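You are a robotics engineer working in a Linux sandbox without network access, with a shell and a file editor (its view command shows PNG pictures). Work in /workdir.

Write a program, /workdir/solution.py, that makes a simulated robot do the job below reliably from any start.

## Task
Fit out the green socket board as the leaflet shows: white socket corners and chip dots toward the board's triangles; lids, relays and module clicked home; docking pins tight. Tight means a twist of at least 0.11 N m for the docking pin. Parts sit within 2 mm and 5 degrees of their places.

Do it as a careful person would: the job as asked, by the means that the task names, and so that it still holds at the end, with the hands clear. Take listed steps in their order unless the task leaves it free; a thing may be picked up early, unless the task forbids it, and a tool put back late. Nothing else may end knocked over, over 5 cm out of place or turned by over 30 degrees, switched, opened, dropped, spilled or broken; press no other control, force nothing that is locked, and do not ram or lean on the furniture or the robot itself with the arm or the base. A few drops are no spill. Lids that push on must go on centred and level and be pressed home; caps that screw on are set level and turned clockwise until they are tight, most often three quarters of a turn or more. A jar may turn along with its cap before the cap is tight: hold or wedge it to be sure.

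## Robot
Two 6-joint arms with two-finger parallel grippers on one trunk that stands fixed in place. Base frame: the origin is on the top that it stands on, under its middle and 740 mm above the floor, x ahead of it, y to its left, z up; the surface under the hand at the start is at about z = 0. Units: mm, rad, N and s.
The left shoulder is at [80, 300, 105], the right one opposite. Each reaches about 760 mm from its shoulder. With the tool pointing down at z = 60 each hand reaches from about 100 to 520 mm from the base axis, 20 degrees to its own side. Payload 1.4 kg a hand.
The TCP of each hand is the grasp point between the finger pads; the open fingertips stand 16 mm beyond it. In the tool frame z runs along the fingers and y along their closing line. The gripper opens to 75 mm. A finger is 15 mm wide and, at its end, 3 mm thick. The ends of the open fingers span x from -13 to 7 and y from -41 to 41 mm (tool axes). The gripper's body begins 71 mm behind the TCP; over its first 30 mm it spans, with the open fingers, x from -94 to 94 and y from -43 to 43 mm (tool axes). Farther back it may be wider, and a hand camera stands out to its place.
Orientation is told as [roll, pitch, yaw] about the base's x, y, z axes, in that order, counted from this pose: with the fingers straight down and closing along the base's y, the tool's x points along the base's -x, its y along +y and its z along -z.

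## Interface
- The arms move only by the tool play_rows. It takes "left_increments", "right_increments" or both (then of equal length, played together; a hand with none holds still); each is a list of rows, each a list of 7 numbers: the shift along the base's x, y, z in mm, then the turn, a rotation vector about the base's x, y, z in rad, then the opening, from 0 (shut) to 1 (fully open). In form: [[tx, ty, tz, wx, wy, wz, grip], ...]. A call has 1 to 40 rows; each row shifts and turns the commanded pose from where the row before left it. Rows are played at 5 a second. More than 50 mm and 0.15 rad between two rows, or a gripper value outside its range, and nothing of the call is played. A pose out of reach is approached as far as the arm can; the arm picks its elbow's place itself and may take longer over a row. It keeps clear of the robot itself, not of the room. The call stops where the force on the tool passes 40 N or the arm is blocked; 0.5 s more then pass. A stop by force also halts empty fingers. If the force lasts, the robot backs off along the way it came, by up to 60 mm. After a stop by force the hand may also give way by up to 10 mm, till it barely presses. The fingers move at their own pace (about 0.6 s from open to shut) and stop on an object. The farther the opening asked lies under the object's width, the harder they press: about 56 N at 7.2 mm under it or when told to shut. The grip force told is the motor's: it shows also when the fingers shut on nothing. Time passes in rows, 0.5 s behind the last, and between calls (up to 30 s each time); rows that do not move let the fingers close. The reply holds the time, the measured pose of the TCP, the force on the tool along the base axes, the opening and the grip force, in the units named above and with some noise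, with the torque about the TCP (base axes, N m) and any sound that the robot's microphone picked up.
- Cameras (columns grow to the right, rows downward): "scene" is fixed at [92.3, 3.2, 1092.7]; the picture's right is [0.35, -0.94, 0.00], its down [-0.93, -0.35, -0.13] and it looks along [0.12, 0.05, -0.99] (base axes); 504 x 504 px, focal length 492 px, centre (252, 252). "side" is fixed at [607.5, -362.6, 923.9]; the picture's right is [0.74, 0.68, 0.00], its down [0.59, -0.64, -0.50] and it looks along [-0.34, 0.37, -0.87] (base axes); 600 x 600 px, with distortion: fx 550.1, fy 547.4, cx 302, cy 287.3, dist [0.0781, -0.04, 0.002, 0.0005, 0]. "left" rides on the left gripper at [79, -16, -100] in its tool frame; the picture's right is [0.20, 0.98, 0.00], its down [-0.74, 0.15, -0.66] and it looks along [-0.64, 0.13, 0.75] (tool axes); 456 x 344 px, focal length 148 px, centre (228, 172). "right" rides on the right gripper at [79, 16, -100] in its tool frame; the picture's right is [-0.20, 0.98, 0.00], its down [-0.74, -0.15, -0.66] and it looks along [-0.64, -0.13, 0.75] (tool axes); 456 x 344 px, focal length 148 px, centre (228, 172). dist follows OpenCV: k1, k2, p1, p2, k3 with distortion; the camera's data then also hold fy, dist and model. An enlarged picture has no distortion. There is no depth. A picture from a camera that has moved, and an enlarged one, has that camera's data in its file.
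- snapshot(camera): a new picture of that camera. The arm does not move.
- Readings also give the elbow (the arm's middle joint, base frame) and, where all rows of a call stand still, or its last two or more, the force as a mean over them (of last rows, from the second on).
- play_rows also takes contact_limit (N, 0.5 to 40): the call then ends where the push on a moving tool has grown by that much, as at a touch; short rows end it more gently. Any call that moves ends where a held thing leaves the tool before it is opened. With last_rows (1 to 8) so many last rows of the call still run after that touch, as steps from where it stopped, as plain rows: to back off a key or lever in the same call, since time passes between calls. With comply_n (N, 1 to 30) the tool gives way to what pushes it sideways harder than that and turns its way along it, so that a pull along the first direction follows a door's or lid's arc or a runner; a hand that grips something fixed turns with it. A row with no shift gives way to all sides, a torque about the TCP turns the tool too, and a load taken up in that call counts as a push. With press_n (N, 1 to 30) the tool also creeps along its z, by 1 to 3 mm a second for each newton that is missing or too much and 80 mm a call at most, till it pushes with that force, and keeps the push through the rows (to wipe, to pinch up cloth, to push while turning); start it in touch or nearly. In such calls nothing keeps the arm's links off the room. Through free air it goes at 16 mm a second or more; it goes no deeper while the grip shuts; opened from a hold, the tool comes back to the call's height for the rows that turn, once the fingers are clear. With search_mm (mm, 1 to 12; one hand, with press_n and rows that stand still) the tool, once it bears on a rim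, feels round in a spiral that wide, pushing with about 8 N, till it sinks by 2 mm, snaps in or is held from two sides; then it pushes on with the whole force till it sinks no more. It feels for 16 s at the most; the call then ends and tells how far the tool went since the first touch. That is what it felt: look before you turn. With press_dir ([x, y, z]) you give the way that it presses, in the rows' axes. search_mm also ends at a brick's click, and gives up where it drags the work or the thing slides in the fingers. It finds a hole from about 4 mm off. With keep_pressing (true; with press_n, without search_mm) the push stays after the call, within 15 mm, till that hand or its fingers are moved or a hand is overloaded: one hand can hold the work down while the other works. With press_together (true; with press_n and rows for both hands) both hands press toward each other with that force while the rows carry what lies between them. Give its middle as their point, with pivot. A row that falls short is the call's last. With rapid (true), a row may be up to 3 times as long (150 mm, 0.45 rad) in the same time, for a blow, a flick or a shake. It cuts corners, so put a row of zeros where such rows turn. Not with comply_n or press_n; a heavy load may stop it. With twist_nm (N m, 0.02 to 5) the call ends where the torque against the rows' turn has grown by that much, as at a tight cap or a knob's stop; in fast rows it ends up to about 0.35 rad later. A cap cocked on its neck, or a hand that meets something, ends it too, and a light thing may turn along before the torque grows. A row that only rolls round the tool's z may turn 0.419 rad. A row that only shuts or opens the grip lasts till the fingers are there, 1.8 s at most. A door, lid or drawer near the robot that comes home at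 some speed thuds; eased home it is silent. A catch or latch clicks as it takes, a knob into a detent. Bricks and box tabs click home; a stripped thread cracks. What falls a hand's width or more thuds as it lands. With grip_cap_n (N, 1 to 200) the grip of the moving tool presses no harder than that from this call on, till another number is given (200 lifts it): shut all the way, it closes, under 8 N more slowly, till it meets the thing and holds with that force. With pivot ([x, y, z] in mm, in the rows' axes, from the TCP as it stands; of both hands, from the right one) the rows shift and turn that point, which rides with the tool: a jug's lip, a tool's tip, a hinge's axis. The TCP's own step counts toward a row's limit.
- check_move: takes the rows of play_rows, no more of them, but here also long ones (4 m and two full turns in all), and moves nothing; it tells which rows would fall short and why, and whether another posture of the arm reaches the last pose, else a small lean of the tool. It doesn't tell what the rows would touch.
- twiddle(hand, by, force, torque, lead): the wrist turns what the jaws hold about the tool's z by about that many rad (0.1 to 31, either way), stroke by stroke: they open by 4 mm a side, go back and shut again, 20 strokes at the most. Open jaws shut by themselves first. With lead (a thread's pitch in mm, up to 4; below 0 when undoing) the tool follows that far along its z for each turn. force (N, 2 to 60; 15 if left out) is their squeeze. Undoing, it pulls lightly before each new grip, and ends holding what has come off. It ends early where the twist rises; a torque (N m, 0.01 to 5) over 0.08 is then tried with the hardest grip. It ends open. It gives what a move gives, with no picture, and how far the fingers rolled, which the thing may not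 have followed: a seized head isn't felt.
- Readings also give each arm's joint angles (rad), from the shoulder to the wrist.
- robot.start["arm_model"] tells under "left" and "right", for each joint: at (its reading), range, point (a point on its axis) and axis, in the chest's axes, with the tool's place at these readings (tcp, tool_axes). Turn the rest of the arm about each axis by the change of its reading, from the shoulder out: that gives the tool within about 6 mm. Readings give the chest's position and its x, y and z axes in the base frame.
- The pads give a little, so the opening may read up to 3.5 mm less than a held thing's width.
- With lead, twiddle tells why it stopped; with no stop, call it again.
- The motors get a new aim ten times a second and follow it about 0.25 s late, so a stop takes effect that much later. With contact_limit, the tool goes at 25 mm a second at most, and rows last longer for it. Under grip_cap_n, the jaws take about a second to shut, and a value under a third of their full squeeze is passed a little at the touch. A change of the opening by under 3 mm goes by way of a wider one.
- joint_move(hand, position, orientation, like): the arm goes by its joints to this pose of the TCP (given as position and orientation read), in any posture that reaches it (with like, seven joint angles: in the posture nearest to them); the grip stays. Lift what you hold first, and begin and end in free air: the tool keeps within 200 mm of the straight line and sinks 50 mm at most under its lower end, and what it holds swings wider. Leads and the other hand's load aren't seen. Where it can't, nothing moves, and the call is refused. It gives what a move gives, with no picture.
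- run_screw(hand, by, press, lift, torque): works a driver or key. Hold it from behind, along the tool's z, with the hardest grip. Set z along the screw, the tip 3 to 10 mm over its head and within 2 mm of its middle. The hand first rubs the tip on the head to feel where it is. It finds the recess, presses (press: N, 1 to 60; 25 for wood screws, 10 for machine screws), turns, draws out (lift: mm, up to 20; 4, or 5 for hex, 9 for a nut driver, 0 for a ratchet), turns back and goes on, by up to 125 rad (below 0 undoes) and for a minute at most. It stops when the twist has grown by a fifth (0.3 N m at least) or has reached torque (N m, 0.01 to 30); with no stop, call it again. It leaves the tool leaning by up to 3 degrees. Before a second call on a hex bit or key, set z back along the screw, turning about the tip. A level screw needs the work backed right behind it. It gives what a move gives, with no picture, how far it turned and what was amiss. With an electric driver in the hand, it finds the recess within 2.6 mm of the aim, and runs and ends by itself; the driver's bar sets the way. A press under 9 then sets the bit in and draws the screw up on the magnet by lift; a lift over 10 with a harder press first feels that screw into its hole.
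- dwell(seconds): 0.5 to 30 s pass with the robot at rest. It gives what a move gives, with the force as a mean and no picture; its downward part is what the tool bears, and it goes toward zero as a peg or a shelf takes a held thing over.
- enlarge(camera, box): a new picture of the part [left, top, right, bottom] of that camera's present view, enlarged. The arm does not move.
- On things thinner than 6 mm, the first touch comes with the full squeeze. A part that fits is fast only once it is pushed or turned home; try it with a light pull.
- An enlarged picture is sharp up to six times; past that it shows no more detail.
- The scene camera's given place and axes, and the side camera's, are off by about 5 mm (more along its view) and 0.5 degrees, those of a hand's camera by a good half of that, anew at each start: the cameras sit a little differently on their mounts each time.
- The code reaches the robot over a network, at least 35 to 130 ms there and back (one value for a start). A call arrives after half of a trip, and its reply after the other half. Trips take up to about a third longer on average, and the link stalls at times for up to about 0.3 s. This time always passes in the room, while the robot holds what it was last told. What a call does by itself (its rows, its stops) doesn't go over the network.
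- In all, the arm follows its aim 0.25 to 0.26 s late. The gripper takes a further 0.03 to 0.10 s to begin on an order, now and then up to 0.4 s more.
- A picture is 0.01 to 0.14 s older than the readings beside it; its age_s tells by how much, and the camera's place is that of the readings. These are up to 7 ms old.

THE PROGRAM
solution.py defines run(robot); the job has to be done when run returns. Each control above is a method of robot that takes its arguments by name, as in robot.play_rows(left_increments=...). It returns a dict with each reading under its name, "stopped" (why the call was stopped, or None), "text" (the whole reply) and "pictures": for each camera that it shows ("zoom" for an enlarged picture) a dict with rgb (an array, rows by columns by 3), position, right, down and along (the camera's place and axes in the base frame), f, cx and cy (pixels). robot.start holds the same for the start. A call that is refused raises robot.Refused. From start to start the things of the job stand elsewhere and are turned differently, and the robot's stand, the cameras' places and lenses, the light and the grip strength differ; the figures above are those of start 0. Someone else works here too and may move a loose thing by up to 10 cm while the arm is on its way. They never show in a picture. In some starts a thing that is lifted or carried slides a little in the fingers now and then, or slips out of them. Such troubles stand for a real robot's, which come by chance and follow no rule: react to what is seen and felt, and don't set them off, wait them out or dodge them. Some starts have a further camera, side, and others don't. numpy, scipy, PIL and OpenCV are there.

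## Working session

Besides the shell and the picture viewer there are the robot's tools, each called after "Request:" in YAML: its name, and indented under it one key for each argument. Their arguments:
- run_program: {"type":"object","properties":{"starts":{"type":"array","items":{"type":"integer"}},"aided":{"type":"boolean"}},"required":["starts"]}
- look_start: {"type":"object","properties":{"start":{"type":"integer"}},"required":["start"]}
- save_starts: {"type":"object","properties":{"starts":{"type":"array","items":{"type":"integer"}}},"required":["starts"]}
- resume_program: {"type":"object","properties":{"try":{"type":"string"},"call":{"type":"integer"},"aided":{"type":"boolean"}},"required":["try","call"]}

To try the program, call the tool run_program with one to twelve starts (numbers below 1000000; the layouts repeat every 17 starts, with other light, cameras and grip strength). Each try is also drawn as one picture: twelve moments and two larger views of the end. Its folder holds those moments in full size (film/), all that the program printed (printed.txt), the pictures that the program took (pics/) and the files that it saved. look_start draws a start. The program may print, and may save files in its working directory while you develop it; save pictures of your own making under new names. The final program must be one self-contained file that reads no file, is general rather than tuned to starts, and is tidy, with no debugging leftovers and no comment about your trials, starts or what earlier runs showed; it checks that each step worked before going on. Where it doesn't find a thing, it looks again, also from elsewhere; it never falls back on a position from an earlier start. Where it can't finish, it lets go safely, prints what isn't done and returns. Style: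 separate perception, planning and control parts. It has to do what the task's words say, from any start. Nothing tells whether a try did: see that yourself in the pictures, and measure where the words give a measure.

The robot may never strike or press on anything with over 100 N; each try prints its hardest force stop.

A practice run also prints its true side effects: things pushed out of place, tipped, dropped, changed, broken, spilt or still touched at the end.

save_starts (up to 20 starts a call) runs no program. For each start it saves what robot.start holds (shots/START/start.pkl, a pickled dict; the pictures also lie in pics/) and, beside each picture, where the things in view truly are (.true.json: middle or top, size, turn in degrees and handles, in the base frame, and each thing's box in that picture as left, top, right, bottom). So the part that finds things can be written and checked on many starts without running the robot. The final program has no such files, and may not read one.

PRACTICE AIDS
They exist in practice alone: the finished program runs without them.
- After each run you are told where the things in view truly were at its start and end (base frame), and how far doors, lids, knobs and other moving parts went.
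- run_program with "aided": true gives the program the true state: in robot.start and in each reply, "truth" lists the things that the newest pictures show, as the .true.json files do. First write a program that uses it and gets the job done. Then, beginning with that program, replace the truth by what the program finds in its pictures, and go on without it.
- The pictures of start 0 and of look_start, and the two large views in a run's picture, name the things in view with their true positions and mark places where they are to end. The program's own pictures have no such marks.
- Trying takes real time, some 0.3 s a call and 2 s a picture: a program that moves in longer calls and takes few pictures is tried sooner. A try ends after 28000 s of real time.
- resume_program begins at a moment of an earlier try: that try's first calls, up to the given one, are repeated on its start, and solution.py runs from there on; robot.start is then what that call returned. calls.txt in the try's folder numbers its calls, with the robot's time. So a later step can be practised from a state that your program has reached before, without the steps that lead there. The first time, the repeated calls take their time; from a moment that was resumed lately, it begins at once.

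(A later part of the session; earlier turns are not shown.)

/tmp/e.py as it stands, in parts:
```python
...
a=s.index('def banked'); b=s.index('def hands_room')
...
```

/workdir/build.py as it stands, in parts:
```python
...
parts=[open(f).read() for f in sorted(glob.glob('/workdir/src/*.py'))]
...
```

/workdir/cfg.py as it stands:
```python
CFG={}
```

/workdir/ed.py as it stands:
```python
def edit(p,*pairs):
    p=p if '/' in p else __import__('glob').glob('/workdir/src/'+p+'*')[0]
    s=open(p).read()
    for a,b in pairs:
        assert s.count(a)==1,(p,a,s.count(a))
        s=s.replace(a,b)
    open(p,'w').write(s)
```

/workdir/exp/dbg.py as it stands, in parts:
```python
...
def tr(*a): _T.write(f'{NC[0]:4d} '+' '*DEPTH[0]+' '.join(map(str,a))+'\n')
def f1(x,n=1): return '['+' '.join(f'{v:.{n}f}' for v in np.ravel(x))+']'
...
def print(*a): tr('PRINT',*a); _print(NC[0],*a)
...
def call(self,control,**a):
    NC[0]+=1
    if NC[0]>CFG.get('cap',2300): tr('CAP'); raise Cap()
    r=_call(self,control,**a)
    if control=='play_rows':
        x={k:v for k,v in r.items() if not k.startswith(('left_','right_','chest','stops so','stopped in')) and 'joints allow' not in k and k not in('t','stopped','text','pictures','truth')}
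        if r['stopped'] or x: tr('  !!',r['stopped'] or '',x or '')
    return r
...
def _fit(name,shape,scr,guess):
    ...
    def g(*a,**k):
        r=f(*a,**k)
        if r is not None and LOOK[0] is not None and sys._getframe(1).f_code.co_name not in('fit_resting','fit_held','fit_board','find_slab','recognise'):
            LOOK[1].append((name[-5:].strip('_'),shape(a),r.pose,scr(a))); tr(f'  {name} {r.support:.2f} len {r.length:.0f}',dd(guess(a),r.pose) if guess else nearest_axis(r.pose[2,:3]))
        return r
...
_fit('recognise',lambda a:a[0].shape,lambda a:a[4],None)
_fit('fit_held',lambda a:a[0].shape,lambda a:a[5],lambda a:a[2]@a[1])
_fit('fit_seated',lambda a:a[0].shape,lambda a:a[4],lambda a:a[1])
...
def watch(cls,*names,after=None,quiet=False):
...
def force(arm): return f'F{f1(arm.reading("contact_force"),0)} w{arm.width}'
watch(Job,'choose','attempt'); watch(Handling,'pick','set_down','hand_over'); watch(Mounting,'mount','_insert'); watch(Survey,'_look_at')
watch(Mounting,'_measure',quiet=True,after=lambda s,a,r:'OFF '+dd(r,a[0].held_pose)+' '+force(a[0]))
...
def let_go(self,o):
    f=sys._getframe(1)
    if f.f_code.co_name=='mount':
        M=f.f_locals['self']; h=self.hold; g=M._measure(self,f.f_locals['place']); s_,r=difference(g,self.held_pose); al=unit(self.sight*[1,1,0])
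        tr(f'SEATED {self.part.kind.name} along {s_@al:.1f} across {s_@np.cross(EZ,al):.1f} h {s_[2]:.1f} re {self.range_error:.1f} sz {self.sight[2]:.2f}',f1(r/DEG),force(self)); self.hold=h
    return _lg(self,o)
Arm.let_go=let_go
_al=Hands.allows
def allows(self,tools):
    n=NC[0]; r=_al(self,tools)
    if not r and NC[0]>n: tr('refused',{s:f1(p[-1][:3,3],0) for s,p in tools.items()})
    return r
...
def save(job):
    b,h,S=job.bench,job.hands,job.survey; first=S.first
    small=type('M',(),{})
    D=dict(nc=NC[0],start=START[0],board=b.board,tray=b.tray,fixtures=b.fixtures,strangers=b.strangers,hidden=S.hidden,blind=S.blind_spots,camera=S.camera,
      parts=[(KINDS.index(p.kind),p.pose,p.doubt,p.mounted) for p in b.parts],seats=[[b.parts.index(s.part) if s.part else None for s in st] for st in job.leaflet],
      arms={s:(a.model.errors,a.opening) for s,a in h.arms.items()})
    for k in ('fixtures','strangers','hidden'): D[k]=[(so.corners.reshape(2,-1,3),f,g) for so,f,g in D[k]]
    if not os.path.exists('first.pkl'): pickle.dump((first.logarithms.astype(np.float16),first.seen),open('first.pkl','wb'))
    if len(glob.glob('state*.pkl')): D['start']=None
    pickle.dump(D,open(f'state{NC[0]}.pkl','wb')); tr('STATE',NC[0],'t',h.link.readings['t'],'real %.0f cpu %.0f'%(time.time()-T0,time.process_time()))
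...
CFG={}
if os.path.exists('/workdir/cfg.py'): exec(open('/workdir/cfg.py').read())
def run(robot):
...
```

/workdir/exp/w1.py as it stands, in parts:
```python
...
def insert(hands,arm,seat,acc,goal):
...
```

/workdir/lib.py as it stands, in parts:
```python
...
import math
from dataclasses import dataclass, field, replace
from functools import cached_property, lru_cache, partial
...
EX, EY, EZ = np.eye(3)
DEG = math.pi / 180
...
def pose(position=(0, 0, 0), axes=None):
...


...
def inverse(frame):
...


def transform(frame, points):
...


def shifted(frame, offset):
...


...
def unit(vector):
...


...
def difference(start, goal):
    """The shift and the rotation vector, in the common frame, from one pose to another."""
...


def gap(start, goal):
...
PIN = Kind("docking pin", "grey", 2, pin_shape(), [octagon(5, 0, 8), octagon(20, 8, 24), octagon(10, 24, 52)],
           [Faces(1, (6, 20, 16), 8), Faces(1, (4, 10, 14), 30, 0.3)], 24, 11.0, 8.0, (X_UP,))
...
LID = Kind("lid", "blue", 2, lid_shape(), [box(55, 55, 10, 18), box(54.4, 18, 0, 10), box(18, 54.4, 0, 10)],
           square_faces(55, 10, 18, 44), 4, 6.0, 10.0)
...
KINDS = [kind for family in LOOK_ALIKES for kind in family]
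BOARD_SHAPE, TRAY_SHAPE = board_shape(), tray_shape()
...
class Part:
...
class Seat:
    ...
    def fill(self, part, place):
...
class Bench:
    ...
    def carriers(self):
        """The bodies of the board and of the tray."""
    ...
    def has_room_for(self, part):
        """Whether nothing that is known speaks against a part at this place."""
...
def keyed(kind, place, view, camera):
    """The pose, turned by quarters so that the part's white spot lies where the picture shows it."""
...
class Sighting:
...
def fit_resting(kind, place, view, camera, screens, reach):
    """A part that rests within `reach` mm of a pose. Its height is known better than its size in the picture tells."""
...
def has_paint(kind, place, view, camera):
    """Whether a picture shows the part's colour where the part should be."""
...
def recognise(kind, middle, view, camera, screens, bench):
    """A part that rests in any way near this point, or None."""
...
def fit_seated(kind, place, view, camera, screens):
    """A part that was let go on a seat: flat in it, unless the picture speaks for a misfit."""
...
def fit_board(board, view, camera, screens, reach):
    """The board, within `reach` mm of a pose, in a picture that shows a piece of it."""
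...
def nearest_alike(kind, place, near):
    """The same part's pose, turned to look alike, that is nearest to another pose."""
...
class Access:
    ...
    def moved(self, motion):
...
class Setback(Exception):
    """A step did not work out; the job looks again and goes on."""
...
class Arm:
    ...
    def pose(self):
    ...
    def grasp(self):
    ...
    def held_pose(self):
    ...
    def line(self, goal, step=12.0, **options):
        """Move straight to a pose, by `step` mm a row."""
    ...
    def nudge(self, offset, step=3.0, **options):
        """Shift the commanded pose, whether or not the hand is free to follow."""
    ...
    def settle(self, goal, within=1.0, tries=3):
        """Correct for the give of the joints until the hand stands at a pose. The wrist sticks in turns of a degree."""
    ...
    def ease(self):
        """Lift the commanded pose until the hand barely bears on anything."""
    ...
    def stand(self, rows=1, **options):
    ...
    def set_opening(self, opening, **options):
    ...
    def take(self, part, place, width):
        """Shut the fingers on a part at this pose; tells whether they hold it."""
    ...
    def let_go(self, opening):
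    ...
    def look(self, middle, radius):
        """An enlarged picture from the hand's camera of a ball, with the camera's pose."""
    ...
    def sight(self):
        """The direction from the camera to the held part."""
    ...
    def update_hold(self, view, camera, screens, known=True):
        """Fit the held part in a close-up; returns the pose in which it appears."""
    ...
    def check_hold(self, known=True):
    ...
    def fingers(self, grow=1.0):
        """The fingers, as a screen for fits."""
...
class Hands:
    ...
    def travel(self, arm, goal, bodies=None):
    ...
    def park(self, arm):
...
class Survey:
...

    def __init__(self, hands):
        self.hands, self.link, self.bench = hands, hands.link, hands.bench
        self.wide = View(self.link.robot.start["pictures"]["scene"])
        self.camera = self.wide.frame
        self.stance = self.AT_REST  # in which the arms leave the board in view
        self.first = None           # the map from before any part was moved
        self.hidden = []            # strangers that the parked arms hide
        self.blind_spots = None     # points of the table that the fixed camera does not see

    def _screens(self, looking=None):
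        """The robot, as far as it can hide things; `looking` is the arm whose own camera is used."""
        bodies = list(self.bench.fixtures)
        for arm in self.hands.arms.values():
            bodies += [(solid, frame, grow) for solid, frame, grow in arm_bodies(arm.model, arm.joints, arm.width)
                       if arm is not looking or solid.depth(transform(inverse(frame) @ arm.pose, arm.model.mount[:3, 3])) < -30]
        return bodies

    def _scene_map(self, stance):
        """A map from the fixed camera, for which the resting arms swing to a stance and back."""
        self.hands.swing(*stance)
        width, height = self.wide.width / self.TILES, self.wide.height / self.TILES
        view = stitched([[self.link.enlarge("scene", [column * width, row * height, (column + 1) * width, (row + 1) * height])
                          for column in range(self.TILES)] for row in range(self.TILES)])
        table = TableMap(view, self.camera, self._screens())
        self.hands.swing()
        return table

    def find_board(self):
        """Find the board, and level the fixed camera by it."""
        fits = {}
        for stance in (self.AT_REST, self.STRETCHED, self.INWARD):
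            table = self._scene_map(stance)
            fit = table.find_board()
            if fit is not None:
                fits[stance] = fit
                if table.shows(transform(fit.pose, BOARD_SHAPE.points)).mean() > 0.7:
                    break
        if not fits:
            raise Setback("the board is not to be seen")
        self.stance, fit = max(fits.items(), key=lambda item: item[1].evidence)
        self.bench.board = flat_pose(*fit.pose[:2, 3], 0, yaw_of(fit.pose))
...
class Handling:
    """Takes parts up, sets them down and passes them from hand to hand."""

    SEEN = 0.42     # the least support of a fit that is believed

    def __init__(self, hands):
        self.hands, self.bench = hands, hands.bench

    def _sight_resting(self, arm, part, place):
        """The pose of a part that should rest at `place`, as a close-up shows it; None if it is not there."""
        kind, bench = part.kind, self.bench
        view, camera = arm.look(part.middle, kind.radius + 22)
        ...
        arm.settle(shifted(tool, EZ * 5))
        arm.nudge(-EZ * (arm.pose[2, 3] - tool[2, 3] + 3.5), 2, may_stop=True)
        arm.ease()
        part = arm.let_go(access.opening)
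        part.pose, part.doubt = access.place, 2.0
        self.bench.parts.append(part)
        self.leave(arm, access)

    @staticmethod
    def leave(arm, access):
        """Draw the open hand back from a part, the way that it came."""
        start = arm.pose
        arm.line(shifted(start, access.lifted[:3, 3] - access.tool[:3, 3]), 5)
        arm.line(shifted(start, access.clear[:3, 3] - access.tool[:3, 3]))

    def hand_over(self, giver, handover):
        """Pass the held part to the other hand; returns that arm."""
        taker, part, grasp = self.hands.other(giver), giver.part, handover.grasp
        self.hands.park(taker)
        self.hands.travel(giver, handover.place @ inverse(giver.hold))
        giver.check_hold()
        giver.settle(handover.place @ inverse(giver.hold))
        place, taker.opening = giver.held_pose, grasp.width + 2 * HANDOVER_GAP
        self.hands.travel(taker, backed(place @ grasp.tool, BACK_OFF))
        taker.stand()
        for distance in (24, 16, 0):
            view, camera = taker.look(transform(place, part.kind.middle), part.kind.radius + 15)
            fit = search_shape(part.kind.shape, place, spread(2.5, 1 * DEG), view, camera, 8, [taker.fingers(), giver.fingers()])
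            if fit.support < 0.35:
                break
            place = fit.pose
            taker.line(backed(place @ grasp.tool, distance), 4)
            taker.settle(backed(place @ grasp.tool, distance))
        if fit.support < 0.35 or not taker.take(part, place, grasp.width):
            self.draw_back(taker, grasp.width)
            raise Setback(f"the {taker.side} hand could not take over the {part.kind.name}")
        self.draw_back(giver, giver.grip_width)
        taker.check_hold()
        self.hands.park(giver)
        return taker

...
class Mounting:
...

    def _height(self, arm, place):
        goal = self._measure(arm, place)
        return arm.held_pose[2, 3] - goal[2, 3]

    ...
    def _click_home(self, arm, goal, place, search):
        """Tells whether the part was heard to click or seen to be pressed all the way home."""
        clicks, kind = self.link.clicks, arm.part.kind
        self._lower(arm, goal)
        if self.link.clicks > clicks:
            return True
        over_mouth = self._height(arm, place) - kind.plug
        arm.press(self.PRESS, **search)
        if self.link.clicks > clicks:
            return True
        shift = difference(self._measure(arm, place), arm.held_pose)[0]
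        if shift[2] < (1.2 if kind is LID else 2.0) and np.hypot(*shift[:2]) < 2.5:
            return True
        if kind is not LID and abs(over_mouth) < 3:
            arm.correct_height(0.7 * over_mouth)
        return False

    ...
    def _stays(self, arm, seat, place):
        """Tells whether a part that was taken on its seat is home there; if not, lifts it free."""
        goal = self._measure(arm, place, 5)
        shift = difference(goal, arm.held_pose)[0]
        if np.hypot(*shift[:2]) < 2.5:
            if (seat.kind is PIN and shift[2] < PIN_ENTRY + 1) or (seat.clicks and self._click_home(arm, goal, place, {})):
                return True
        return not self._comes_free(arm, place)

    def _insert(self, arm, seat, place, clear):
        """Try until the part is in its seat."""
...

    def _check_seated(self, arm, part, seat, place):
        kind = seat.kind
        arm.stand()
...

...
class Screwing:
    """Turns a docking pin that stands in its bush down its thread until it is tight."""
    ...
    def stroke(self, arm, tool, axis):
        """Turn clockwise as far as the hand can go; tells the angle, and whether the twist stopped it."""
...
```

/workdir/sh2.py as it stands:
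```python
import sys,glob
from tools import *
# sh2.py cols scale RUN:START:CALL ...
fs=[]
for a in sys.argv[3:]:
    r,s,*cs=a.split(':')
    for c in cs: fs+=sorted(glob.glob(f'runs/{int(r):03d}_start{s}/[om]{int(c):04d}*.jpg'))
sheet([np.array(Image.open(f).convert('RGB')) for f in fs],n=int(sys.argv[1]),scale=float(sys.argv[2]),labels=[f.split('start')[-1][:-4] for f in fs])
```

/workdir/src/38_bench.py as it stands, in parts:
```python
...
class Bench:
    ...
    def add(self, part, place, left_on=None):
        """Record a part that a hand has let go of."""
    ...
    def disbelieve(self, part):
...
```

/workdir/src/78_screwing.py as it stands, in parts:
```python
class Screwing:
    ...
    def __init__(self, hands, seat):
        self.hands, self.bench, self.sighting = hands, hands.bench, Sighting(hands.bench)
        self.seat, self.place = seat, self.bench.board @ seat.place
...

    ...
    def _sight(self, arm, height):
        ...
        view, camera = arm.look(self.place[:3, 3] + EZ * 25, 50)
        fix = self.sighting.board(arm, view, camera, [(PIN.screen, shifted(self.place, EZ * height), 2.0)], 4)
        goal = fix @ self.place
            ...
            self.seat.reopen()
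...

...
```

```bash
cd /workdir && cat > src/75_eyes.py <<'EOF'


class CloseUps:
    """What a hand's camera shows of the board, and of parts that no hand holds."""

    SEEN = 0.42     # the least support of a fit that is believed

    def __init__(self, bench):
        self.bench = bench

    def board(self, arm, view, camera, screens, reach, without=()):
        """What carries the board, as recorded, to where this hand's picture shows it."""
        for distance in (reach, 10):
            fit = fit_board(self.bench.board, view, camera, [arm.fingers(), *screens, *self.bench.screens(without)], distance)
            if fit.support > 0.4:
                return fit.pose @ inverse(self.bench.board)
        raise Setback("the board is not where it was")

    def board_screens(self, fix, without=()):
        bodies = [(BOARD_SHAPE, self.bench.board, 0.0), *self.bench.screens(without)]
        return [(shape, fix @ place, -0.5) for shape, place, _ in bodies]

    def seated(self, arm, part, view, camera):
        """The fit of a part that was left on a seat, and that seat's pose."""
        place = nearest_alike(part.kind, self.bench.board @ part.left_on.place, part.pose)
        fix = self.board(arm, view, camera, [(part.kind.screen, shifted(place, EZ * 2), 2.5)], 4, [part])
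        return fit_seated(part.kind, fix @ place, view, camera, [arm.fingers(), *self.board_screens(fix, [part])]), fix @ place

    def loose(self, arm, part, place):
        """The pose of a part that should rest at `place`; None if it is not there."""
        kind, bench = part.kind, self.bench
        view, camera = arm.look(part.middle, kind.radius + 22)
        if part.left_on:
            fit = self.seated(arm, part, view, camera)[0]
            if fit.support > self.SEEN and has_paint(kind, fit.pose, view, camera):
                return keyed(kind, fit.pose, view, camera)
        screens = [arm.fingers()] + [(solid, frame, -0.5) for solid, frame, _ in bench.fixtures + bench.carriers()]
        rest = replace(bench, parts=[other for other in bench.parts if other is not part], phantoms=[])
        fit = fit_resting(kind, place, view, camera, screens + rest.screens(), 10)
        if kind.sides or fit.support < 0.55:
            other = recognise(kind, part.middle, view, camera, screens, rest)
            if other is not None and other.evidence > fit.evidence + 0.06 * fit.length:
                fit = other
        if fit.support < self.SEEN or not has_paint(kind, fit.pose, view, camera) or not rest.has_room_for(Part(kind, fit.pose)):
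            return None
        return keyed(kind, fit.pose, view, camera)
EOF
cat > /tmp/e2.py <<'EOF'
import sys,re; sys.path.insert(0,'/workdir')
from ed import edit
p='/workdir/src/76_skills.py'; s=open(p).read()
def cut(a,b,new):
    global s
    i=s.index(a); j=s.index(b,i) if b else len(s); s=s[:i]+new+s[j:]
cut('    SEEN = 0.42','    @staticmethod\n    def leave','''    def __init__(self, hands):
        self.hands, self.bench, self.close_ups = hands, hands.bench, CloseUps(hands.bench)

    def _hover(self, arm, part, planned):
        """Bring the open hand over a part; returns the access as the part truly lies, or None if that needs a new plan."""
        self.hands.park(self.hands.other(arm))
        arm.set_opening(planned.opening)
        self.hands.travel(arm, planned.clear)
        access = planned
        for _ in range(2):
            arm.stand()
            seen = self.close_ups.loose(arm, part, access.place)
            if seen is None:
                self.bench.disbelieve(part)
                raise Setback(f"the {part.kind.name} is not where it was")
            access = planned.moved(nearest_alike(part.kind, seen, access.place) @ inverse(planned.place))
            if (gap(access.place, planned.place) > np.array([8, 9 * DEG])).any() or not self.hands.allows({arm.side: access.poses}):
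                part.pose, part.doubt = access.place, 2.0
                self.hands.park(arm)
                return None
            if gap(arm.pose, access.clear)[0] < 0.5 * (access.opening - access.grasp.width) - 1:
                break
            arm.line(access.clear)
        return access

    def pick(self, part, planned):
        """Take a part, and lift it unless it may be latched; returns the arm, or None if it lies otherwise than planned."""
        arm = self.hands.arms[planned.side]
        access = self._hover(arm, part, planned)
        if access is None:
            return None
        arm.line(access.lifted, 8)
        arm.settle(access.lifted)
        arm.line(access.tool, 4)
        arm.settle(access.tool, tries=2)
        if gap(arm.pose, access.tool)[0] > 3 or not arm.take(part, access.place, access.grasp.width):
            if arm.width < 2:
                self.bench.disbelieve(part)
            arm.let_go(access.opening)
            arm.line(access.clear, 6)
            raise Setback(f"the {arm.side} hand did not get hold of the {part.kind.name}")
        self.bench.parts.remove(part)
        if not access.mounts:
            arm.line(access.lifted, 4)
            arm.line(access.clear)
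            arm.check_hold(known=False)
        return arm

    def set_down(self, arm, access):
        self.hands.travel(arm, access.clear)
        with suppress(Setback):     # a part that cannot be made out has to be set down all the same
            arm.check_hold()
        tool = access.place @ inverse(arm.hold)
        arm.line(shifted(tool, EZ * 5))
        arm.settle(shifted(tool, EZ * 5))
        arm.nudge(-EZ * (arm.pose[2, 3] - tool[2, 3] + 3.5), 2, may_stop=True)
        arm.ease()
        self.bench.add(arm.let_go(access.opening), access.place)
        self.leave(arm, access)

''')
s=s.replace('        taker.check_hold()\n','        taker.check_hold(known=False)\n')
cut('''        self.hands, self.link, self.bench = hands, hands.link, hands.bench
''','    def _height(self','''        self.hands, self.link, self.bench, self.close_ups = hands, hands.link, hands.bench, CloseUps(hands.bench)

    def _measure(self, arm, place, reach=0, known=True):
        """Update the hold, and tell where the seat truly is."""
        kind = arm.part.kind
        view, camera = arm.look((transform(arm.held_pose, kind.middle) + place[:3, 3]) / 2, kind.radius + 22)
        seen = arm.update_hold(view, camera, self.close_ups.board_screens(np.eye(4)), known)
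        return self.close_ups.board(arm, view, camera, [(kind.screen, seen, 0.7)], reach) @ place

''')
cut('''        if shift[2] < (1.2 if kind is LID''','''            arm.correct_height''','''        if kind is LID:
            return shift[2] < 1.2 and np.hypot(*shift[:2]) < 2.5
        if shift[2] > 2.0 and abs(over_mouth) < 3:
''')
s=s.replace('"""Tells whether the part was heard to click or seen to be pressed all the way home."""','"""Tells whether the part was heard to click or, if it is a lid, seen to be pressed all the way home."""')
s=s.replace('goal = self._measure(arm, place, 5)\n        shift = difference(goal','goal = self._measure(arm, place, 5, known=False)\n        shift = difference(goal')
cut('    def _check_seated',None,'''    def _release(self, arm, part, seat, place, access):
        self.bench.add(part, place, seat)
        arm.ease()
        arm.let_go(access.opening)
        Handling.leave(arm, access)

    def _check_seated(self, arm, part):
        arm.stand()
        fit, seen = self.close_ups.seated(arm, part, *arm.look(part.middle, part.kind.radius + 22))
        if fit.support < 0.35 or (gap(fit.pose, seen) > np.array([2.2, 4 * DEG])).any():
            part.pose = part.pose @ inverse(seen) @ fit.pose
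            raise Setback(f"the {part.left_on.name} does not sit in its place")

    def mount(self, arm, seat, access, on_seat=False):
        """Bring the held part to its seat, unless it was taken there, put it in and let go of it."""
        part, clicks = arm.part, self.link.clicks
        place = nearest_alike(seat.kind, self.bench.board @ seat.place, access.place)
        if not on_seat:
            self.hands.travel(arm, access.clear)
            arm.line(access.lifted, 8)
            arm.stand()
        try:
            if not (on_seat and self._stays(arm, seat, place)):
                self._insert(arm, seat, place, access.clear)
            if seat.kind is PIN:
                Screwing(self.hands, seat).stroke(arm, arm.pose, arm.held_pose[:3, 3], access.clear[:3, 3] - access.tool[:3, 3])
        except Setback:
            if arm.part is None or arm.held_pose[2, 3] < place[2, 3] + seat.kind.plug / 2:
                self._release(arm, part, seat, place, access)
            raise
        self._release(arm, part, seat, place, access)
        if seat.kind is not PIN and not (seat.clicks and self.link.clicks > clicks):
            self._check_seated(arm, part)
        seat.fill(part, place)
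''')
open(p,'w').write(s)
edit('00_',('from dataclasses','from contextlib import suppress\nfrom dataclasses'))
edit('78_',('self.hands, self.bench, self.sighting = hands, hands.bench, Sighting(hands.bench)','self.hands, self.bench, self.close_ups = hands, hands.bench, CloseUps(hands.bench)'),('self.sighting.board','self.close_ups.board'))
edit('/workdir/exp/dbg.py',
("""def allows(self,tools):
    n=NC[0]; r=_al(self,tools)
    if not r and NC[0]>n: tr('refused',{s:f1(p[-1][:3,3],0) for s,p in tools.items()})""",
"""def allows(self,tools,*a):
    n=NC[0]; r=_al(self,tools,*a)
    if NC[0]>n: tr('allowed' if r else 'refused',{s:f1(p[-1][:3,3],0) for s,p in tools.items()},*map(show,a))"""),
("""    if f.f_code.co_name=='mount':
        M=f.f_locals['self']; h=self.hold; g=M._measure(self,f.f_locals['place']); s_,r=difference(g,self.held_pose); al=unit(self.sight*[1,1,0])
        tr(f'SEATED {self.part.kind.name} along {s_@al:.1f} across {s_@np.cross(EZ,al):.1f} h {s_[2]:.1f} re {self.range_error:.1f} sz {self.sight[2]:.2f}',f1(r/DEG),force(self)); self.hold=h
""","""    if f.f_code.co_name=='_release': tr('RELEASE',force(self))
"""),
("_fit('fit_held',lambda a:a[0].shape,lambda a:a[5],lambda a:a[2]@a[1])","_fit('track_held',lambda a:a[0].shape,lambda a:a[5],lambda a:a[2]@a[1])"),
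("('fit_resting','fit_held','fit_board','find_slab','recognise')","('fit_resting','fit_held','fit_board','find_slab','recognise','<genexpr>')"),
("CFG.get('cap',2300)","CFG.get('cap',4000)"),
("watch(Job,'choose','attempt')","watch(Job,'choose','attempt','retrieve')"),
("""      parts=[(KINDS""","""      parts=[(KINDS"""))
EOF
python3 /tmp/e2.py; python3 build.py exp/dbg.py; python3 -c "import ast;ast.parse(open('solution.py').read())"; cat > exp/undefined.py <<'EOF'
import ast,builtins,sys,symtable
src=open(sys.argv[1] if len(sys.argv)>1 else '/workdir/lib.py').read(); t=ast.parse(src); top=symtable.symtable(src,'x','exec')
defined={s.get_name() for s in top.get_symbols() if s.is_assigned() or s.is_imported() or s.is_namespace()}
used=set()
def walk(tb):
    for s in tb.get_symbols():
        if s.is_referenced() and (s.is_global() or tb is top):
            used.add(s.get_name())
            if s.get_name() not in defined and not hasattr(builtins,s.get_name()): print('UNDEFINED',s.get_name(),'in',tb.get_name())
        if tb is not top and tb.get_type()==symtable.SymbolTableType.FUNCTION and s.is_local() and not s.is_referenced() and not s.is_parameter() and s.get_name()!='_' and not any(c.lookup(s.get_name()).is_free() for c in tb.get_children() if s.get_name() in c.get_identifiers()): print('unused local',s.get_name(),'in',tb.get_name())
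    for c in tb.get_children(): walk(c)
walk(top); print('unused globals',sorted(defined-used))
attrs={n.attr for n in ast.walk(t) if isinstance(n,ast.Attribute) and isinstance(n.ctx,ast.Load)}
for c in ast.walk(t):
    if isinstance(c,ast.ClassDef):
        names=[f.name for f in c.body if isinstance(f,ast.FunctionDef)]+[n.id for a in c.body if isinstance(a,ast.Assign) for tg in a.targets for n in ast.walk(tg) if isinstance(n,ast.Name)]+[n.attr for n in ast.walk(c) if isinstance(n,ast.Attribute) and isinstance(n.ctx,ast.Store)]
        for n in set(names):
            if n not in attrs and not n.startswith('__'): print('unused member',c.name,n)
EOF
python3 exp/undefined.py; echo "CFG={'skip':[0,1,2,3,4,5,7]}" > cfg.py
```

```text
unused local angles in rectangle
unused local sign in finger_solids
unused local z in finger_solids
unused local half in leaflet_body
unused local nearest in sort_tints
unused local labels in patches
unused local doubt in find_slab
unused local spots in keyed
unused local eye in screens
unused local probes in screens
unused local tilt in misfits
unused local tool in arm_bodies
unused local swing in _arch
unused local ring in _spots
unused local count in rows_together
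unused local width in _scene_map
unused local height in _scene_map
unused local row in _scene_map
unused local fixtures in _spots
unused local probes in viewpoints
unused globals ['run']
unused member View rays
unused member Shape share
unused member Shape owner
```

Request:
run_program:
  starts: [25,42,46,29]

```text
start 25: the program ran to its end; ended at 4080 s after 4000 calls; force stops 0; side effects: none; picture: runs/037_start25/film.png
truly, at the start (base frame, mm): test socket middle [218.0, -96.0, 8.0], turned -9.0 degrees; set-up chip middle [196.0, -294.0, 23.0], turned -178.0 degrees; heat sink middle [494.0, -215.0, 14.0], turned 156.0 degrees; test socket middle [478.0, 234.0, 8.0], turned 172.0 degrees; set-up chip middle [198.0, -366.0, 23.0], turned -88.0 degrees; heat sink middle [66.0, 76.0, 14.0], turned -22.0 degrees; socket lid middle [418.0, 89.0, 9.0], turned 18.0 degrees; docking pin middle [161.0, -127.0, 26.0], turned -175.0 degrees; socket lid middle [351.0, 203.0, 9.0], turned -93.0 degrees; docking pin middle [475.0, -298.0, 26.0], turned 179.0 degrees; plug-in relay middle [255.0, -200.0, 16.0], turned -12.0 degrees; plug-in relay middle [217.0, -188.0, 16.0], turned -88.0 degrees; plug-in relay middle [491.0, -367.0, 16.0], turned 44.0 degrees; plug-in relay middle [124.0, -335.0, 8.0], turned 93.0 degrees; memory module middle [248.0, -419.0, 6.0], turned -90.0 degrees; thumb nut middle [381.0, 345.0, 17.0], turned -90.0 degrees
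truly, at the end (base frame, mm): test socket middle [218.0, -96.0, 8.0], turned -9.0 degrees; set-up chip middle [196.0, -294.0, 23.0], turned -178.0 degrees; heat sink middle [494.0, -215.0, 14.0], turned 156.0 degrees; test socket middle [478.0, 234.0, 8.0], turned 172.0 degrees; set-up chip middle [198.0, -366.0, 23.0], turned -88.0 degrees; heat sink middle [66.0, 76.0, 14.0], turned -22.0 degrees; socket lid middle [418.0, 89.0, 9.0], turned 18.0 degrees; docking pin middle [161.0, -127.0, 26.0], turned -175.0 degrees; socket lid middle [351.0, 203.0, 9.0], turned -93.0 degrees; docking pin middle [475.0, -298.0, 26.0], turned 179.0 degrees; plug-in relay middle [255.0, -200.0, 16.0], turned -12.0 degrees; plug-in relay middle [413.0, -148.0, 35.0], turned -90.0 degrees; plug-in relay middle [491.0, -367.0, 16.0], turned 44.0 degrees; plug-in relay middle [95.0, -270.0, 8.0], turned 94.0 degrees; memory module middle [248.0, -419.0, 6.0], turned -90.0 degrees; suction cup middle [329.0, 387.0, 21.0], turned -90.0 degrees
183 Setback: no hand can get the black relay to its seat.
217 Setback: no hand can get the black relay to its seat.
271 Setback: the black relay is not where it was.
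491 Setback: no hand can get the black relay to its seat.
647 Setback: the black relay is not where it was.
699 Setback: the black relay is not where it was.
880 Setback: the black relay is not where it was.
911 Setback: the black relay is not where it was.
948 Setback: the black relay is not where it was.
1120 Setback: the black relay is not where it was.
1293 Setback: the black relay is not where it was.
1444 Setback: the black relay is not where it was.
1474 Setback: the black relay is not where it was.
1624 Setback: the black relay is not where it was.
1654 Setback: the black relay is not where it was.
1825 Setback: the black relay is not where it was.
1995 Setback: the black relay is not where it was.
2148 Setback: the black relay is not where it was.
2189 Setback: the black relay is not where it was.
2343 Setback: the black relay is not where it was.
2373 Setback: the black relay is not where it was.
2523 Setback: the black relay is not where it was.
2668 Setback: the black relay is not where it was.
2814 Setback: the black relay is not where it was.
3135 Setback: the black relay is not where it was.
3300 Setback: the black relay is not where it was.
3330 Setback: the black relay is not where it was.
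3508 Setback: the black relay is not where it was.
3661 Setback: the black relay is not where it was.
CAPPED
calls 4001 t 4079.6 real 4253 cpu 557

start 42: the program ran to its end; ended at 1580 s after 1751 calls; force stops 0; side effects: none; picture: runs/037_start42/film.png
truly, at the start (base frame, mm): test socket middle [218.0, -96.0, 8.0], turned -9.0 degrees; set-up chip middle [196.0, -294.0, 23.0], turned -178.0 degrees; heat sink middle [494.0, -215.0, 14.0], turned 156.0 degrees; test socket middle [478.0, 234.0, 8.0], turned 172.0 degrees; set-up chip middle [198.0, -366.0, 23.0], turned -88.0 degrees; heat sink middle [66.0, 76.0, 14.0], turned -22.0 degrees; socket lid middle [418.0, 89.0, 9.0], turned 18.0 degrees; docking pin middle [161.0, -127.0, 26.0], turned -175.0 degrees; socket lid middle [351.0, 203.0, 9.0], turned -93.0 degrees; docking pin middle [475.0, -298.0, 26.0], turned 179.0 degrees; plug-in relay middle [255.0, -200.0, 16.0], turned -12.0 degrees; plug-in relay middle [217.0, -188.0, 16.0], turned -88.0 degrees; plug-in relay middle [491.0, -367.0, 16.0], turned 44.0 degrees; plug-in relay middle [124.0, -335.0, 8.0], turned 93.0 degrees; memory module middle [248.0, -419.0, 6.0], turned -90.0 degrees; thumb nut middle [381.0, 345.0, 17.0], turned -90.0 degrees
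truly, at the end (base frame, mm): test socket middle [218.0, -96.0, 8.0], turned -9.0 degrees; set-up chip middle [196.0, -294.0, 23.0], turned -178.0 degrees; heat sink middle [494.0, -215.0, 14.0], turned 156.0 degrees; test socket middle [478.0, 234.0, 8.0], turned 172.0 degrees; set-up chip middle [198.0, -366.0, 23.0], turned -88.0 degrees; heat sink middle [66.0, 76.0, 14.0], turned -22.0 degrees; socket lid middle [418.0, 89.0, 9.0], turned 18.0 degrees; docking pin middle [161.0, -127.0, 26.0], turned -175.0 degrees; socket lid middle [351.0, 203.0, 9.0], turned -93.0 degrees; docking pin middle [475.0, -298.0, 26.0], turned 179.0 degrees; plug-in relay middle [255.0, -200.0, 16.0], turned -12.0 degrees; plug-in relay middle [413.0, -148.0, 35.0], turned -90.0 degrees; plug-in relay middle [491.0, -367.0, 16.0], turned 44.0 degrees; plug-in relay middle [124.0, -335.0, 8.0], turned 93.0 degrees; memory module middle [248.0, -419.0, 6.0], turned -90.0 degrees; suction cup middle [329.0, 387.0, 21.0], turned -90.0 degrees
202 Setback: no hand can get the black relay to its seat.
248 Setback: no hand can get the black relay to its seat.
484 Setback: no hand can get the black relay to its seat.
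553 Setback: no hand can get the black relay to its seat.
787 Setback: no hand can get the black relay to its seat.
842 Setback: no hand can get the black relay to its seat.
1177 Setback: no hand can get the black relay to its seat.
1241 Setback: the right hand did not get hold of the black relay.
1500 Setback: no hand can get the black relay to its seat.
1738 Setback: no hand can get the black relay to its seat.
1751 Not done: black relay in K2.
calls 1751 t 1579.3 real 1746 cpu 196

start 46: the program ran to its end; ended at 172 s after 180 calls; force stops 0; side effects: none; picture: runs/037_start46/film.png
truly, at the start (base frame, mm): test socket middle [398.0, 138.0, 8.0], turned 65.0 degrees; set-up chip middle [209.0, -298.0, 23.0], turned 175.0 degrees; heat sink middle [204.0, 309.0, 14.0], turned -38.0 degrees; test socket middle [174.0, 115.0, 8.0], turned 83.0 degrees; set-up chip middle [202.0, -370.0, 23.0], turned -95.0 degrees; heat sink middle [260.0, 89.0, 14.0], turned 173.0 degrees; socket lid middle [178.0, -27.0, 9.0], turned 71.0 degrees; docking pin middle [430.0, -57.0, 26.0], turned 92.0 degrees; socket lid middle [482.0, 191.0, 9.0], turned 79.0 degrees; docking pin middle [291.0, -227.0, 26.0], turned 175.0 degrees; plug-in relay middle [49.0, -181.0, 16.0], turned 121.0 degrees; plug-in relay middle [427.0, -134.0, 16.0], turned -136.0 degrees; plug-in relay middle [160.0, -88.0, 16.0], turned -94.0 degrees; plug-in relay middle [426.0, -360.0, 16.0], turned 46.0 degrees; memory module middle [446.0, -276.0, 6.0], turned -168.0 degrees; thumb nut middle [331.0, 345.0, 17.0], turned -90.0 degrees
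truly, at the end (base frame, mm): test socket middle [398.0, 138.0, 8.0], turned 65.0 degrees; set-up chip middle [209.0, -298.0, 23.0], turned 175.0 degrees; heat sink middle [204.0, 309.0, 14.0], turned -38.0 degrees; test socket middle [174.0, 115.0, 8.0], turned 83.0 degrees; set-up chip middle [202.0, -370.0, 23.0], turned -95.0 degrees; heat sink middle [260.0, 89.0, 14.0], turned 173.0 degrees; socket lid middle [178.0, -27.0, 9.0], turned 71.0 degrees; docking pin middle [430.0, -57.0, 26.0], turned 92.0 degrees; socket lid middle [482.0, 191.0, 9.0], turned 79.0 degrees; docking pin middle [291.0, -227.0, 26.0], turned 175.0 degrees; plug-in relay middle [49.0, -181.0, 16.0], turned 121.0 degrees; plug-in relay middle [363.0, -45.0, 35.0], turned -90.0 degrees; plug-in relay middle [160.0, -88.0, 16.0], turned -94.0 degrees; plug-in relay middle [363.0, -148.0, 35.0], turned 90.0 degrees; memory module middle [446.0, -276.0, 6.0], turned -168.0 degrees; suction cup middle [279.0, 387.0, 21.0], turned -90.0 degrees
180 The board is fitted out.
calls 180 t 170.8 real 212 cpu 30

start 29: the program ran to its end; ended at 162 s after 183 calls; force stops 0; side effects: none; picture: runs/037_start29/film.png
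truly, at the start (base frame, mm): test socket middle [398.0, 138.0, 8.0], turned 65.0 degrees; set-up chip middle [209.0, -298.0, 23.0], turned 175.0 degrees; heat sink middle [204.0, 309.0, 14.0], turned -38.0 degrees; test socket middle [174.0, 115.0, 8.0], turned 83.0 degrees; set-up chip middle [202.0, -370.0, 23.0], turned -95.0 degrees; heat sink middle [260.0, 89.0, 14.0], turned 173.0 degrees; socket lid middle [178.0, -27.0, 9.0], turned 71.0 degrees; docking pin middle [430.0, -57.0, 26.0], turned 92.0 degrees; socket lid middle [482.0, 191.0, 9.0], turned 79.0 degrees; docking pin middle [291.0, -227.0, 26.0], turned 175.0 degrees; plug-in relay middle [49.0, -181.0, 16.0], turned 121.0 degrees; plug-in relay middle [427.0, -134.0, 16.0], turned -136.0 degrees; plug-in relay middle [160.0, -88.0, 16.0], turned -94.0 degrees; plug-in relay middle [426.0, -360.0, 16.0], turned 46.0 degrees; memory module middle [446.0, -276.0, 6.0], turned -168.0 degrees; thumb nut middle [331.0, 345.0, 17.0], turned -90.0 degrees
truly, at the end (base frame, mm): test socket middle [398.0, 138.0, 8.0], turned 65.0 degrees; set-up chip middle [209.0, -298.0, 23.0], turned 175.0 degrees; heat sink middle [204.0, 309.0, 14.0], turned -38.0 degrees; test socket middle [174.0, 115.0, 8.0], turned 83.0 degrees; set-up chip middle [202.0, -370.0, 23.0], turned -95.0 degrees; heat sink middle [260.0, 89.0, 14.0], turned 173.0 degrees; socket lid middle [178.0, -27.0, 9.0], turned 71.0 degrees; docking pin middle [430.0, -57.0, 26.0], turned 92.0 degrees; socket lid middle [482.0, 191.0, 9.0], turned 79.0 degrees; docking pin middle [291.0, -227.0, 26.0], turned 175.0 degrees; plug-in relay middle [49.0, -181.0, 16.0], turned 121.0 degrees; plug-in relay middle [363.0, -148.0, 35.0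], turned -90.0 degrees; plug-in relay middle [160.0, -88.0, 16.0], turned -94.0 degrees; plug-in relay middle [363.0, -45.0, 35.0], turned 90.0 degrees; memory module middle [446.0, -276.0, 6.0], turned -168.0 degrees; suction cup middle [279.0, 429.0, 21.0], turned -90.0 degrees
183 The board is fitted out.
calls 183 t 161.5 real 201 cpu 29
```

```bash
cd /workdir; grep -v "_measure\|search_shape\|_sight\|fit_board\|track_held" runs/037_start25/trace.txt | awk '$1>=125 && $1<=720' | cut -c1-170 | uniq -f1 -c | head -120
```

```text
      1  127   = take True F[-0 -1 3] w14.9 
      1  130  = pick right  
      1  130  mount right black relay in K4 Acc(right w16 gap6 lean0 at[417 -155 19] c0.0 mounts)
      1  134   _insert right black relay in K4 [416.7 -154.7 18.8] [416.1 -158.3 81.8]
      1  140      !!  {'heard': 'snap'}
      1  143    = press None F[-6 -0 4] w14.9 
      1  143    = _click_home True re 3.2 F[-6 -0 4] w14.9 
      1  143   RELEASE F[-6 -0 4] w14.9
      1  146 attempt black relay tries 13 failed 0
      1  148  STATE 148 t 148.4 real 178 cpu 34
      1  159  choose black relay tries 12 failed 0
      1  161   refused {'right': '[124 -347 22]'} 35.40
      2  162   refused {'right': '[124 -351 22]'} 35.40
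      1  165   refused {'right': '[124 -347 22]'} 39.00
      1  167   refused {'right': '[124 -344 25]'} 44.00
      2  169   refused {'right': '[124 -351 22]'} 39.00
      2  172   refused {'right': '[124 -351 22]'} 35.40
      1  175   refused {'right': '[124 -347 22]'} 39.00
      1  175   SETBACK no hand can get the black relay to its seat
      1  175  retrieve black relay tries 12 failed 0
      1  177   refused {np.str_('right'): '[125 -347 24]'} 43.59
      1  179   refused {np.str_('right'): '[124 -354 20]'} 40.81
      1  179  = retrieve False  
      1  179  reconsider black relay
      1  179   _look_at [123.4 -340.3 8.0]
      1  183   found black relay[124 -340 8](0, 1, 0) | missing [] spare 0
      1  183  SETBACK no hand can get the black relay to its seat
      1  183 PRINT Setback: no hand can get the black relay to its seat.
      1  183 attempt black relay tries 8 failed 0
      1  185  STATE 185 t 173.9 real 204 cpu 39
      1  196  choose black relay tries 7 failed 0
      1  198   refused {'right': '[124 -346 21]'} 35.40
      2  199   refused {'right': '[124 -351 21]'} 35.40
      1  202   refused {'right': '[124 -346 21]'} 39.00
      1  204   refused {'right': '[124 -343 25]'} 44.00
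      2  206   refused {'right': '[124 -351 21]'} 39.00
      1  207   SETBACK no hand can get the black relay to its seat
      1  207  retrieve black relay tries 7 failed 0
      1  209   refused {np.str_('right'): '[124 -353 18]'} 41.89
      1  211   refused {np.str_('right'): '[125 -347 24]'} 44.68
      1  213   refused {np.str_('right'): '[124 -341 24]'} 42.52
      1  213  = retrieve False  
      1  213  reconsider black relay
      1  213   _look_at [123.6 -339.8 7.9]
      1  217   missing ['black relay']
      1  217  SETBACK no hand can get the black relay to its seat
      1  217 PRINT Setback: no hand can get the black relay to its seat.
      1  217 attempt black relay tries 3 failed 0
      1  219  STATE 219 t 197.8 real 228 cpu 44
      1  230  found black relay[94 57 16] | missing [] spare 0
      1  230  choose black relay tries 2 failed 0
      1  232   allowed {'right': '[109 51 26]'} 35.00
      1  233   allowed {'right': '[109 51 32]'} 35.00
      1  234   allowed {'right': '[112 49 29]'} 35.00
      2  236   allowed {'left': '[100 55 36]'} 35.00
      1  238   allowed {'left': '[98 55 36]'} 35.00
      1  239   allowed {'left': '[99 55 28]'} 35.00
      1  240   allowed {'left': '[101 54 32]'} 35.00
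      1  241   allowed {'left': '[102 54 36]'} 35.00
      1  242   allowed {'left': '[100 54 35]'} 35.00
      1  243   allowed {'left': '[101 54 28]'} 35.00
      1  244   allowed {'left': '[103 53 31]'} 35.00
      1  245   allowed {'left': '[105 53 35]'} 35.00
      1  246   allowed {'left': '[102 54 33]'} 35.00
      1  247   allowed {'left': '[107 52 33]'} 35.00
      1  248   allowed {'right': '[97 56 28]'} 35.00
      1  249   allowed {'right': '[97 56 32]'} 35.00
      1  250   allowed {'right': '[98 56 28]'} 35.00
      1  251   allowed {'right': '[98 56 36]'} 35.00
      1  252   allowed {'right': '[99 55 32]'} 35.00
      1  253   allowed {'right': '[100 55 36]'} 35.00
      1  254   allowed {'right': '[98 55 36]'} 35.00
      1  255   allowed {'right': '[99 55 28]'} 35.00
      1  256   allowed {'right': '[101 54 32]'} 35.00
      1  257   allowed {'right': '[102 54 36]'} 35.00
      1  258   allowed {'right': '[100 54 35]'} 35.00
      1  259   allowed {'right': '[101 54 28]'} 35.00
      1  260   allowed {'right': '[103 53 31]'} 35.00
      1  261   allowed {'right': '[105 53 35]'} 35.00
      1  262   allowed {'right': '[102 54 33]'} 35.00
      1  263   allowed {'right': '[107 52 33]'} 35.00
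      1  264   allowed {'right': '[109 51 26]'} 35.00
      1  265   allowed {'right': '[109 51 32]'} 35.00
      1  266   allowed {'right': '[112 49 29]'} 35.00
      1  266  = choose (black relay[94 57 16], black relay in K2, Acc(right w22 gap6 lean48 at[94 57 0] c10.2))  cpu 5s
      1  266  pick black relay[94 57 16] Acc(right w22 gap6 lean48 at[94 57 0] c10.2)
      1  271     fit_resting 0.64 len 308 [-14.5 11.5 0.0][0.3 0.4 1.3]
      1  271     recognise 0.36 len 494 (0, 1, 0)
      1  271   NO PAINT
      1  271   SETBACK the black relay is not where it was
      1  271  SETBACK the black relay is not where it was
      1  271 PRINT Setback: the black relay is not where it was.
      1  271 attempt black relay tries 2 failed 1
      1  274  STATE 274 t 224.9 real 262 cpu 52
      2  285  missing ['black relay']
      1  296  _look_at [100.0 -420.0 12.0]
      1  300  missing ['black relay']
      1  300  _look_at [140.0 420.0 12.0]
      1  306  missing ['black relay']
      1  306  _look_at [260.0 440.0 12.0]
      1  310  missing ['black relay']
      1  310  _look_at [140.0 -340.0 12.0]
      1  314  missing ['black relay']
      1  314  _look_at [80.0 0.0 12.0]
      1  318  missing ['black relay']
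      1  318  _look_at [140.0 280.0 12.0]
      1  324  missing ['black relay']
      1  324  _look_at [100.0 180.0 12.0]
      1  328  missing ['black relay']
      1  328  _look_at [260.0 400.0 12.0]
      1  332  missing ['black relay']
      1  332  _look_at [120.0 -320.0 12.0]
      1  338  missing ['black relay']
      1  338  _look_at [60.0 40.0 12.0]
      1  344  missing ['black relay']
      1  344  _look_at [120.0 -380.0 12.0]
      1  350  missing ['black relay']
      1  350  _look_at [200.0 460.0 12.0]
      1  356  missing ['black relay']
      1  356  _look_at [60.0 180.0 12.0]
```

```bash
cd /workdir && grep -v "_measure\|search_shape\|_sight\|fit_board\|track_held" runs/037_start42/trace.txt | awk '$1>=130 && $1<=1260' | grep -v "refused" | cut -c1-170 | head -90; grep -c refused runs/037_start42/trace.txt
```

```text
 132   _insert right black relay in K4 [402.0 -144.3 18.8] [401.7 -147.0 81.8]
 142      !!  {'heard': 'snap'}
 145    = press None F[1 2 8] w14.7 
 145    = _click_home True re 3.2 F[1 2 8] w14.7 
 146   RELEASE F[-6 -3 1] w14.7
 149 attempt black relay tries 13 failed 0
 151  STATE 151 t 148.3 real 176 cpu 28
 162  choose black relay tries 12 failed 0
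 192   SETBACK no hand can get the black relay to its seat
 192  retrieve black relay tries 12 failed 0
 198  = retrieve False  
 198  reconsider black relay
 198   _look_at [112.0 -331.9 8.0]
 202   found black relay[112 -331 8](0, 1, 0) | missing [] spare 0
 202  SETBACK no hand can get the black relay to its seat
 202 PRINT Setback: no hand can get the black relay to its seat.
 202 attempt black relay tries 8 failed 0
 204  STATE 204 t 184.7 real 210 cpu 33
 215  choose black relay tries 7 failed 0
 238   SETBACK no hand can get the black relay to its seat
 238  retrieve black relay tries 7 failed 0
 244  = retrieve False  
 244  reconsider black relay
 244   _look_at [111.7 -331.5 8.0]
 248   missing ['black relay']
 248  SETBACK no hand can get the black relay to its seat
 248 PRINT Setback: no hand can get the black relay to its seat.
 248 attempt black relay tries 3 failed 0
 250  STATE 250 t 217.4 real 241 cpu 37
 261  missing ['black relay']
 272  missing ['black relay']
 272  _look_at [140.0 -420.0 12.0]
 276  missing ['black relay']
 276  _look_at [140.0 420.0 12.0]
 282  missing ['black relay']
 282  _look_at [100.0 -220.0 12.0]
 288  missing ['black relay']
 288  _look_at [120.0 -320.0 12.0]
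 292  missing ['black relay']
 292  _look_at [120.0 280.0 12.0]
 298  missing ['black relay']
 298  _look_at [100.0 -180.0 12.0]
 304  missing ['black relay']
 304  _look_at [560.0 480.0 12.0]
 310  missing ['black relay']
 310  _look_at [100.0 -340.0 12.0]
 316  missing ['black relay']
 316  _look_at [260.0 -400.0 12.0]
 320  missing ['black relay']
 320  _look_at [60.0 -20.0 12.0]
 326  missing ['black relay']
 326  _look_at [100.0 420.0 12.0]
 330  missing ['black relay']
 330  _look_at [140.0 320.0 12.0]
 334  missing ['black relay']
 334  _look_at [60.0 20.0 12.0]
 338  missing ['black relay']
 338  _look_at [60.0 -180.0 12.0]
 344  missing ['black relay']
 344  _look_at [180.0 480.0 12.0]
 350  missing ['black relay']
 350  _look_at [100.0 -260.0 12.0]
 356  missing ['black relay']
 356  _look_at [100.0 -380.0 12.0]
 360  missing ['black relay']
 360  _look_at [60.0 420.0 12.0]
 366  missing ['black relay']
 366  _look_at [180.0 -480.0 12.0]
 372  missing ['black relay']
 372  _look_at [40.0 60.0 12.0]
 376  missing ['black relay']
 376  _look_at [120.0 340.0 12.0]
 381  missing ['black relay']
 381  _look_at [260.0 380.0 12.0]
 385  missing ['black relay']
 385  _look_at [620.0 460.0 12.0]
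 389  missing ['black relay']
 400  missing ['black relay']
 400  _look_at [240.0 0.0 12.0]
 404  missing ['black relay']
 404  _look_at [260.0 -20.0 12.0]
 408  missing ['black relay']
 408  _look_at [240.0 120.0 12.0]
 408  _look_at [300.0 -140.0 12.0]
 412  missing ['black relay']
 412  _look_at [120.0 -20.0 12.0]
 418  missing ['black relay']
 418  _look_at [100.0 120.0 12.0]
 422  missing ['black relay']
 422  _look_at [440.0 0.0 12.0]
365
```

```bash
cd /workdir && ./py sh2.py 2 1.3 037:42:202 037:25:183 && grep -v "_measure\|search_shape\|_sight\|fit_board\|track_held" runs/037_start42/trace.txt | awk '$1>=1180 && $1<=1245' | grep -v refused | cut -c1-170; grep -n "allowed.*\[1[12]. -3" runs/037_start25/trace.txt | head; grep -n "= take" runs/037_start25/trace.txt
```

```text
1190  choose black relay tries 7 failed 0
1190   SETBACK no hand can get the black relay to its seat
1190  retrieve black relay tries 7 failed 0
1230   allowed {np.str_('right'): '[130 -330 35]'} 38.52
1230   pick black relay[111 -330 16] Acc(right w16 gap11 lean31 at[111 -330 0] c0.0)
1235      fit_resting 0.55 len 692 [-0.7 -3.5 0.1][-0.1 -0.0 -0.3]
1235      recognise 0.51 len 695 (0, 0, 1)
1236    allowed {'right': '[130 -334 35]'}
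1239    = take False F[-0 0 1] w0.0 
1241    SETBACK the right hand did not get hold of the black relay
1241   SETBACK the right hand did not get hold of the black relay
1241  SETBACK the right hand did not get hold of the black relay
1241 PRINT Setback: the right hand did not get hold of the black relay.
1241 attempt black relay tries 7 failed 0
1244  STATE 1244 t 1129.3 real 1200 cpu 145
325: 642   allowed {np.str_('right'): '[128 -346 30]'} 29.74
31: 127   = take True F[-0 -1 3] w14.9 
```

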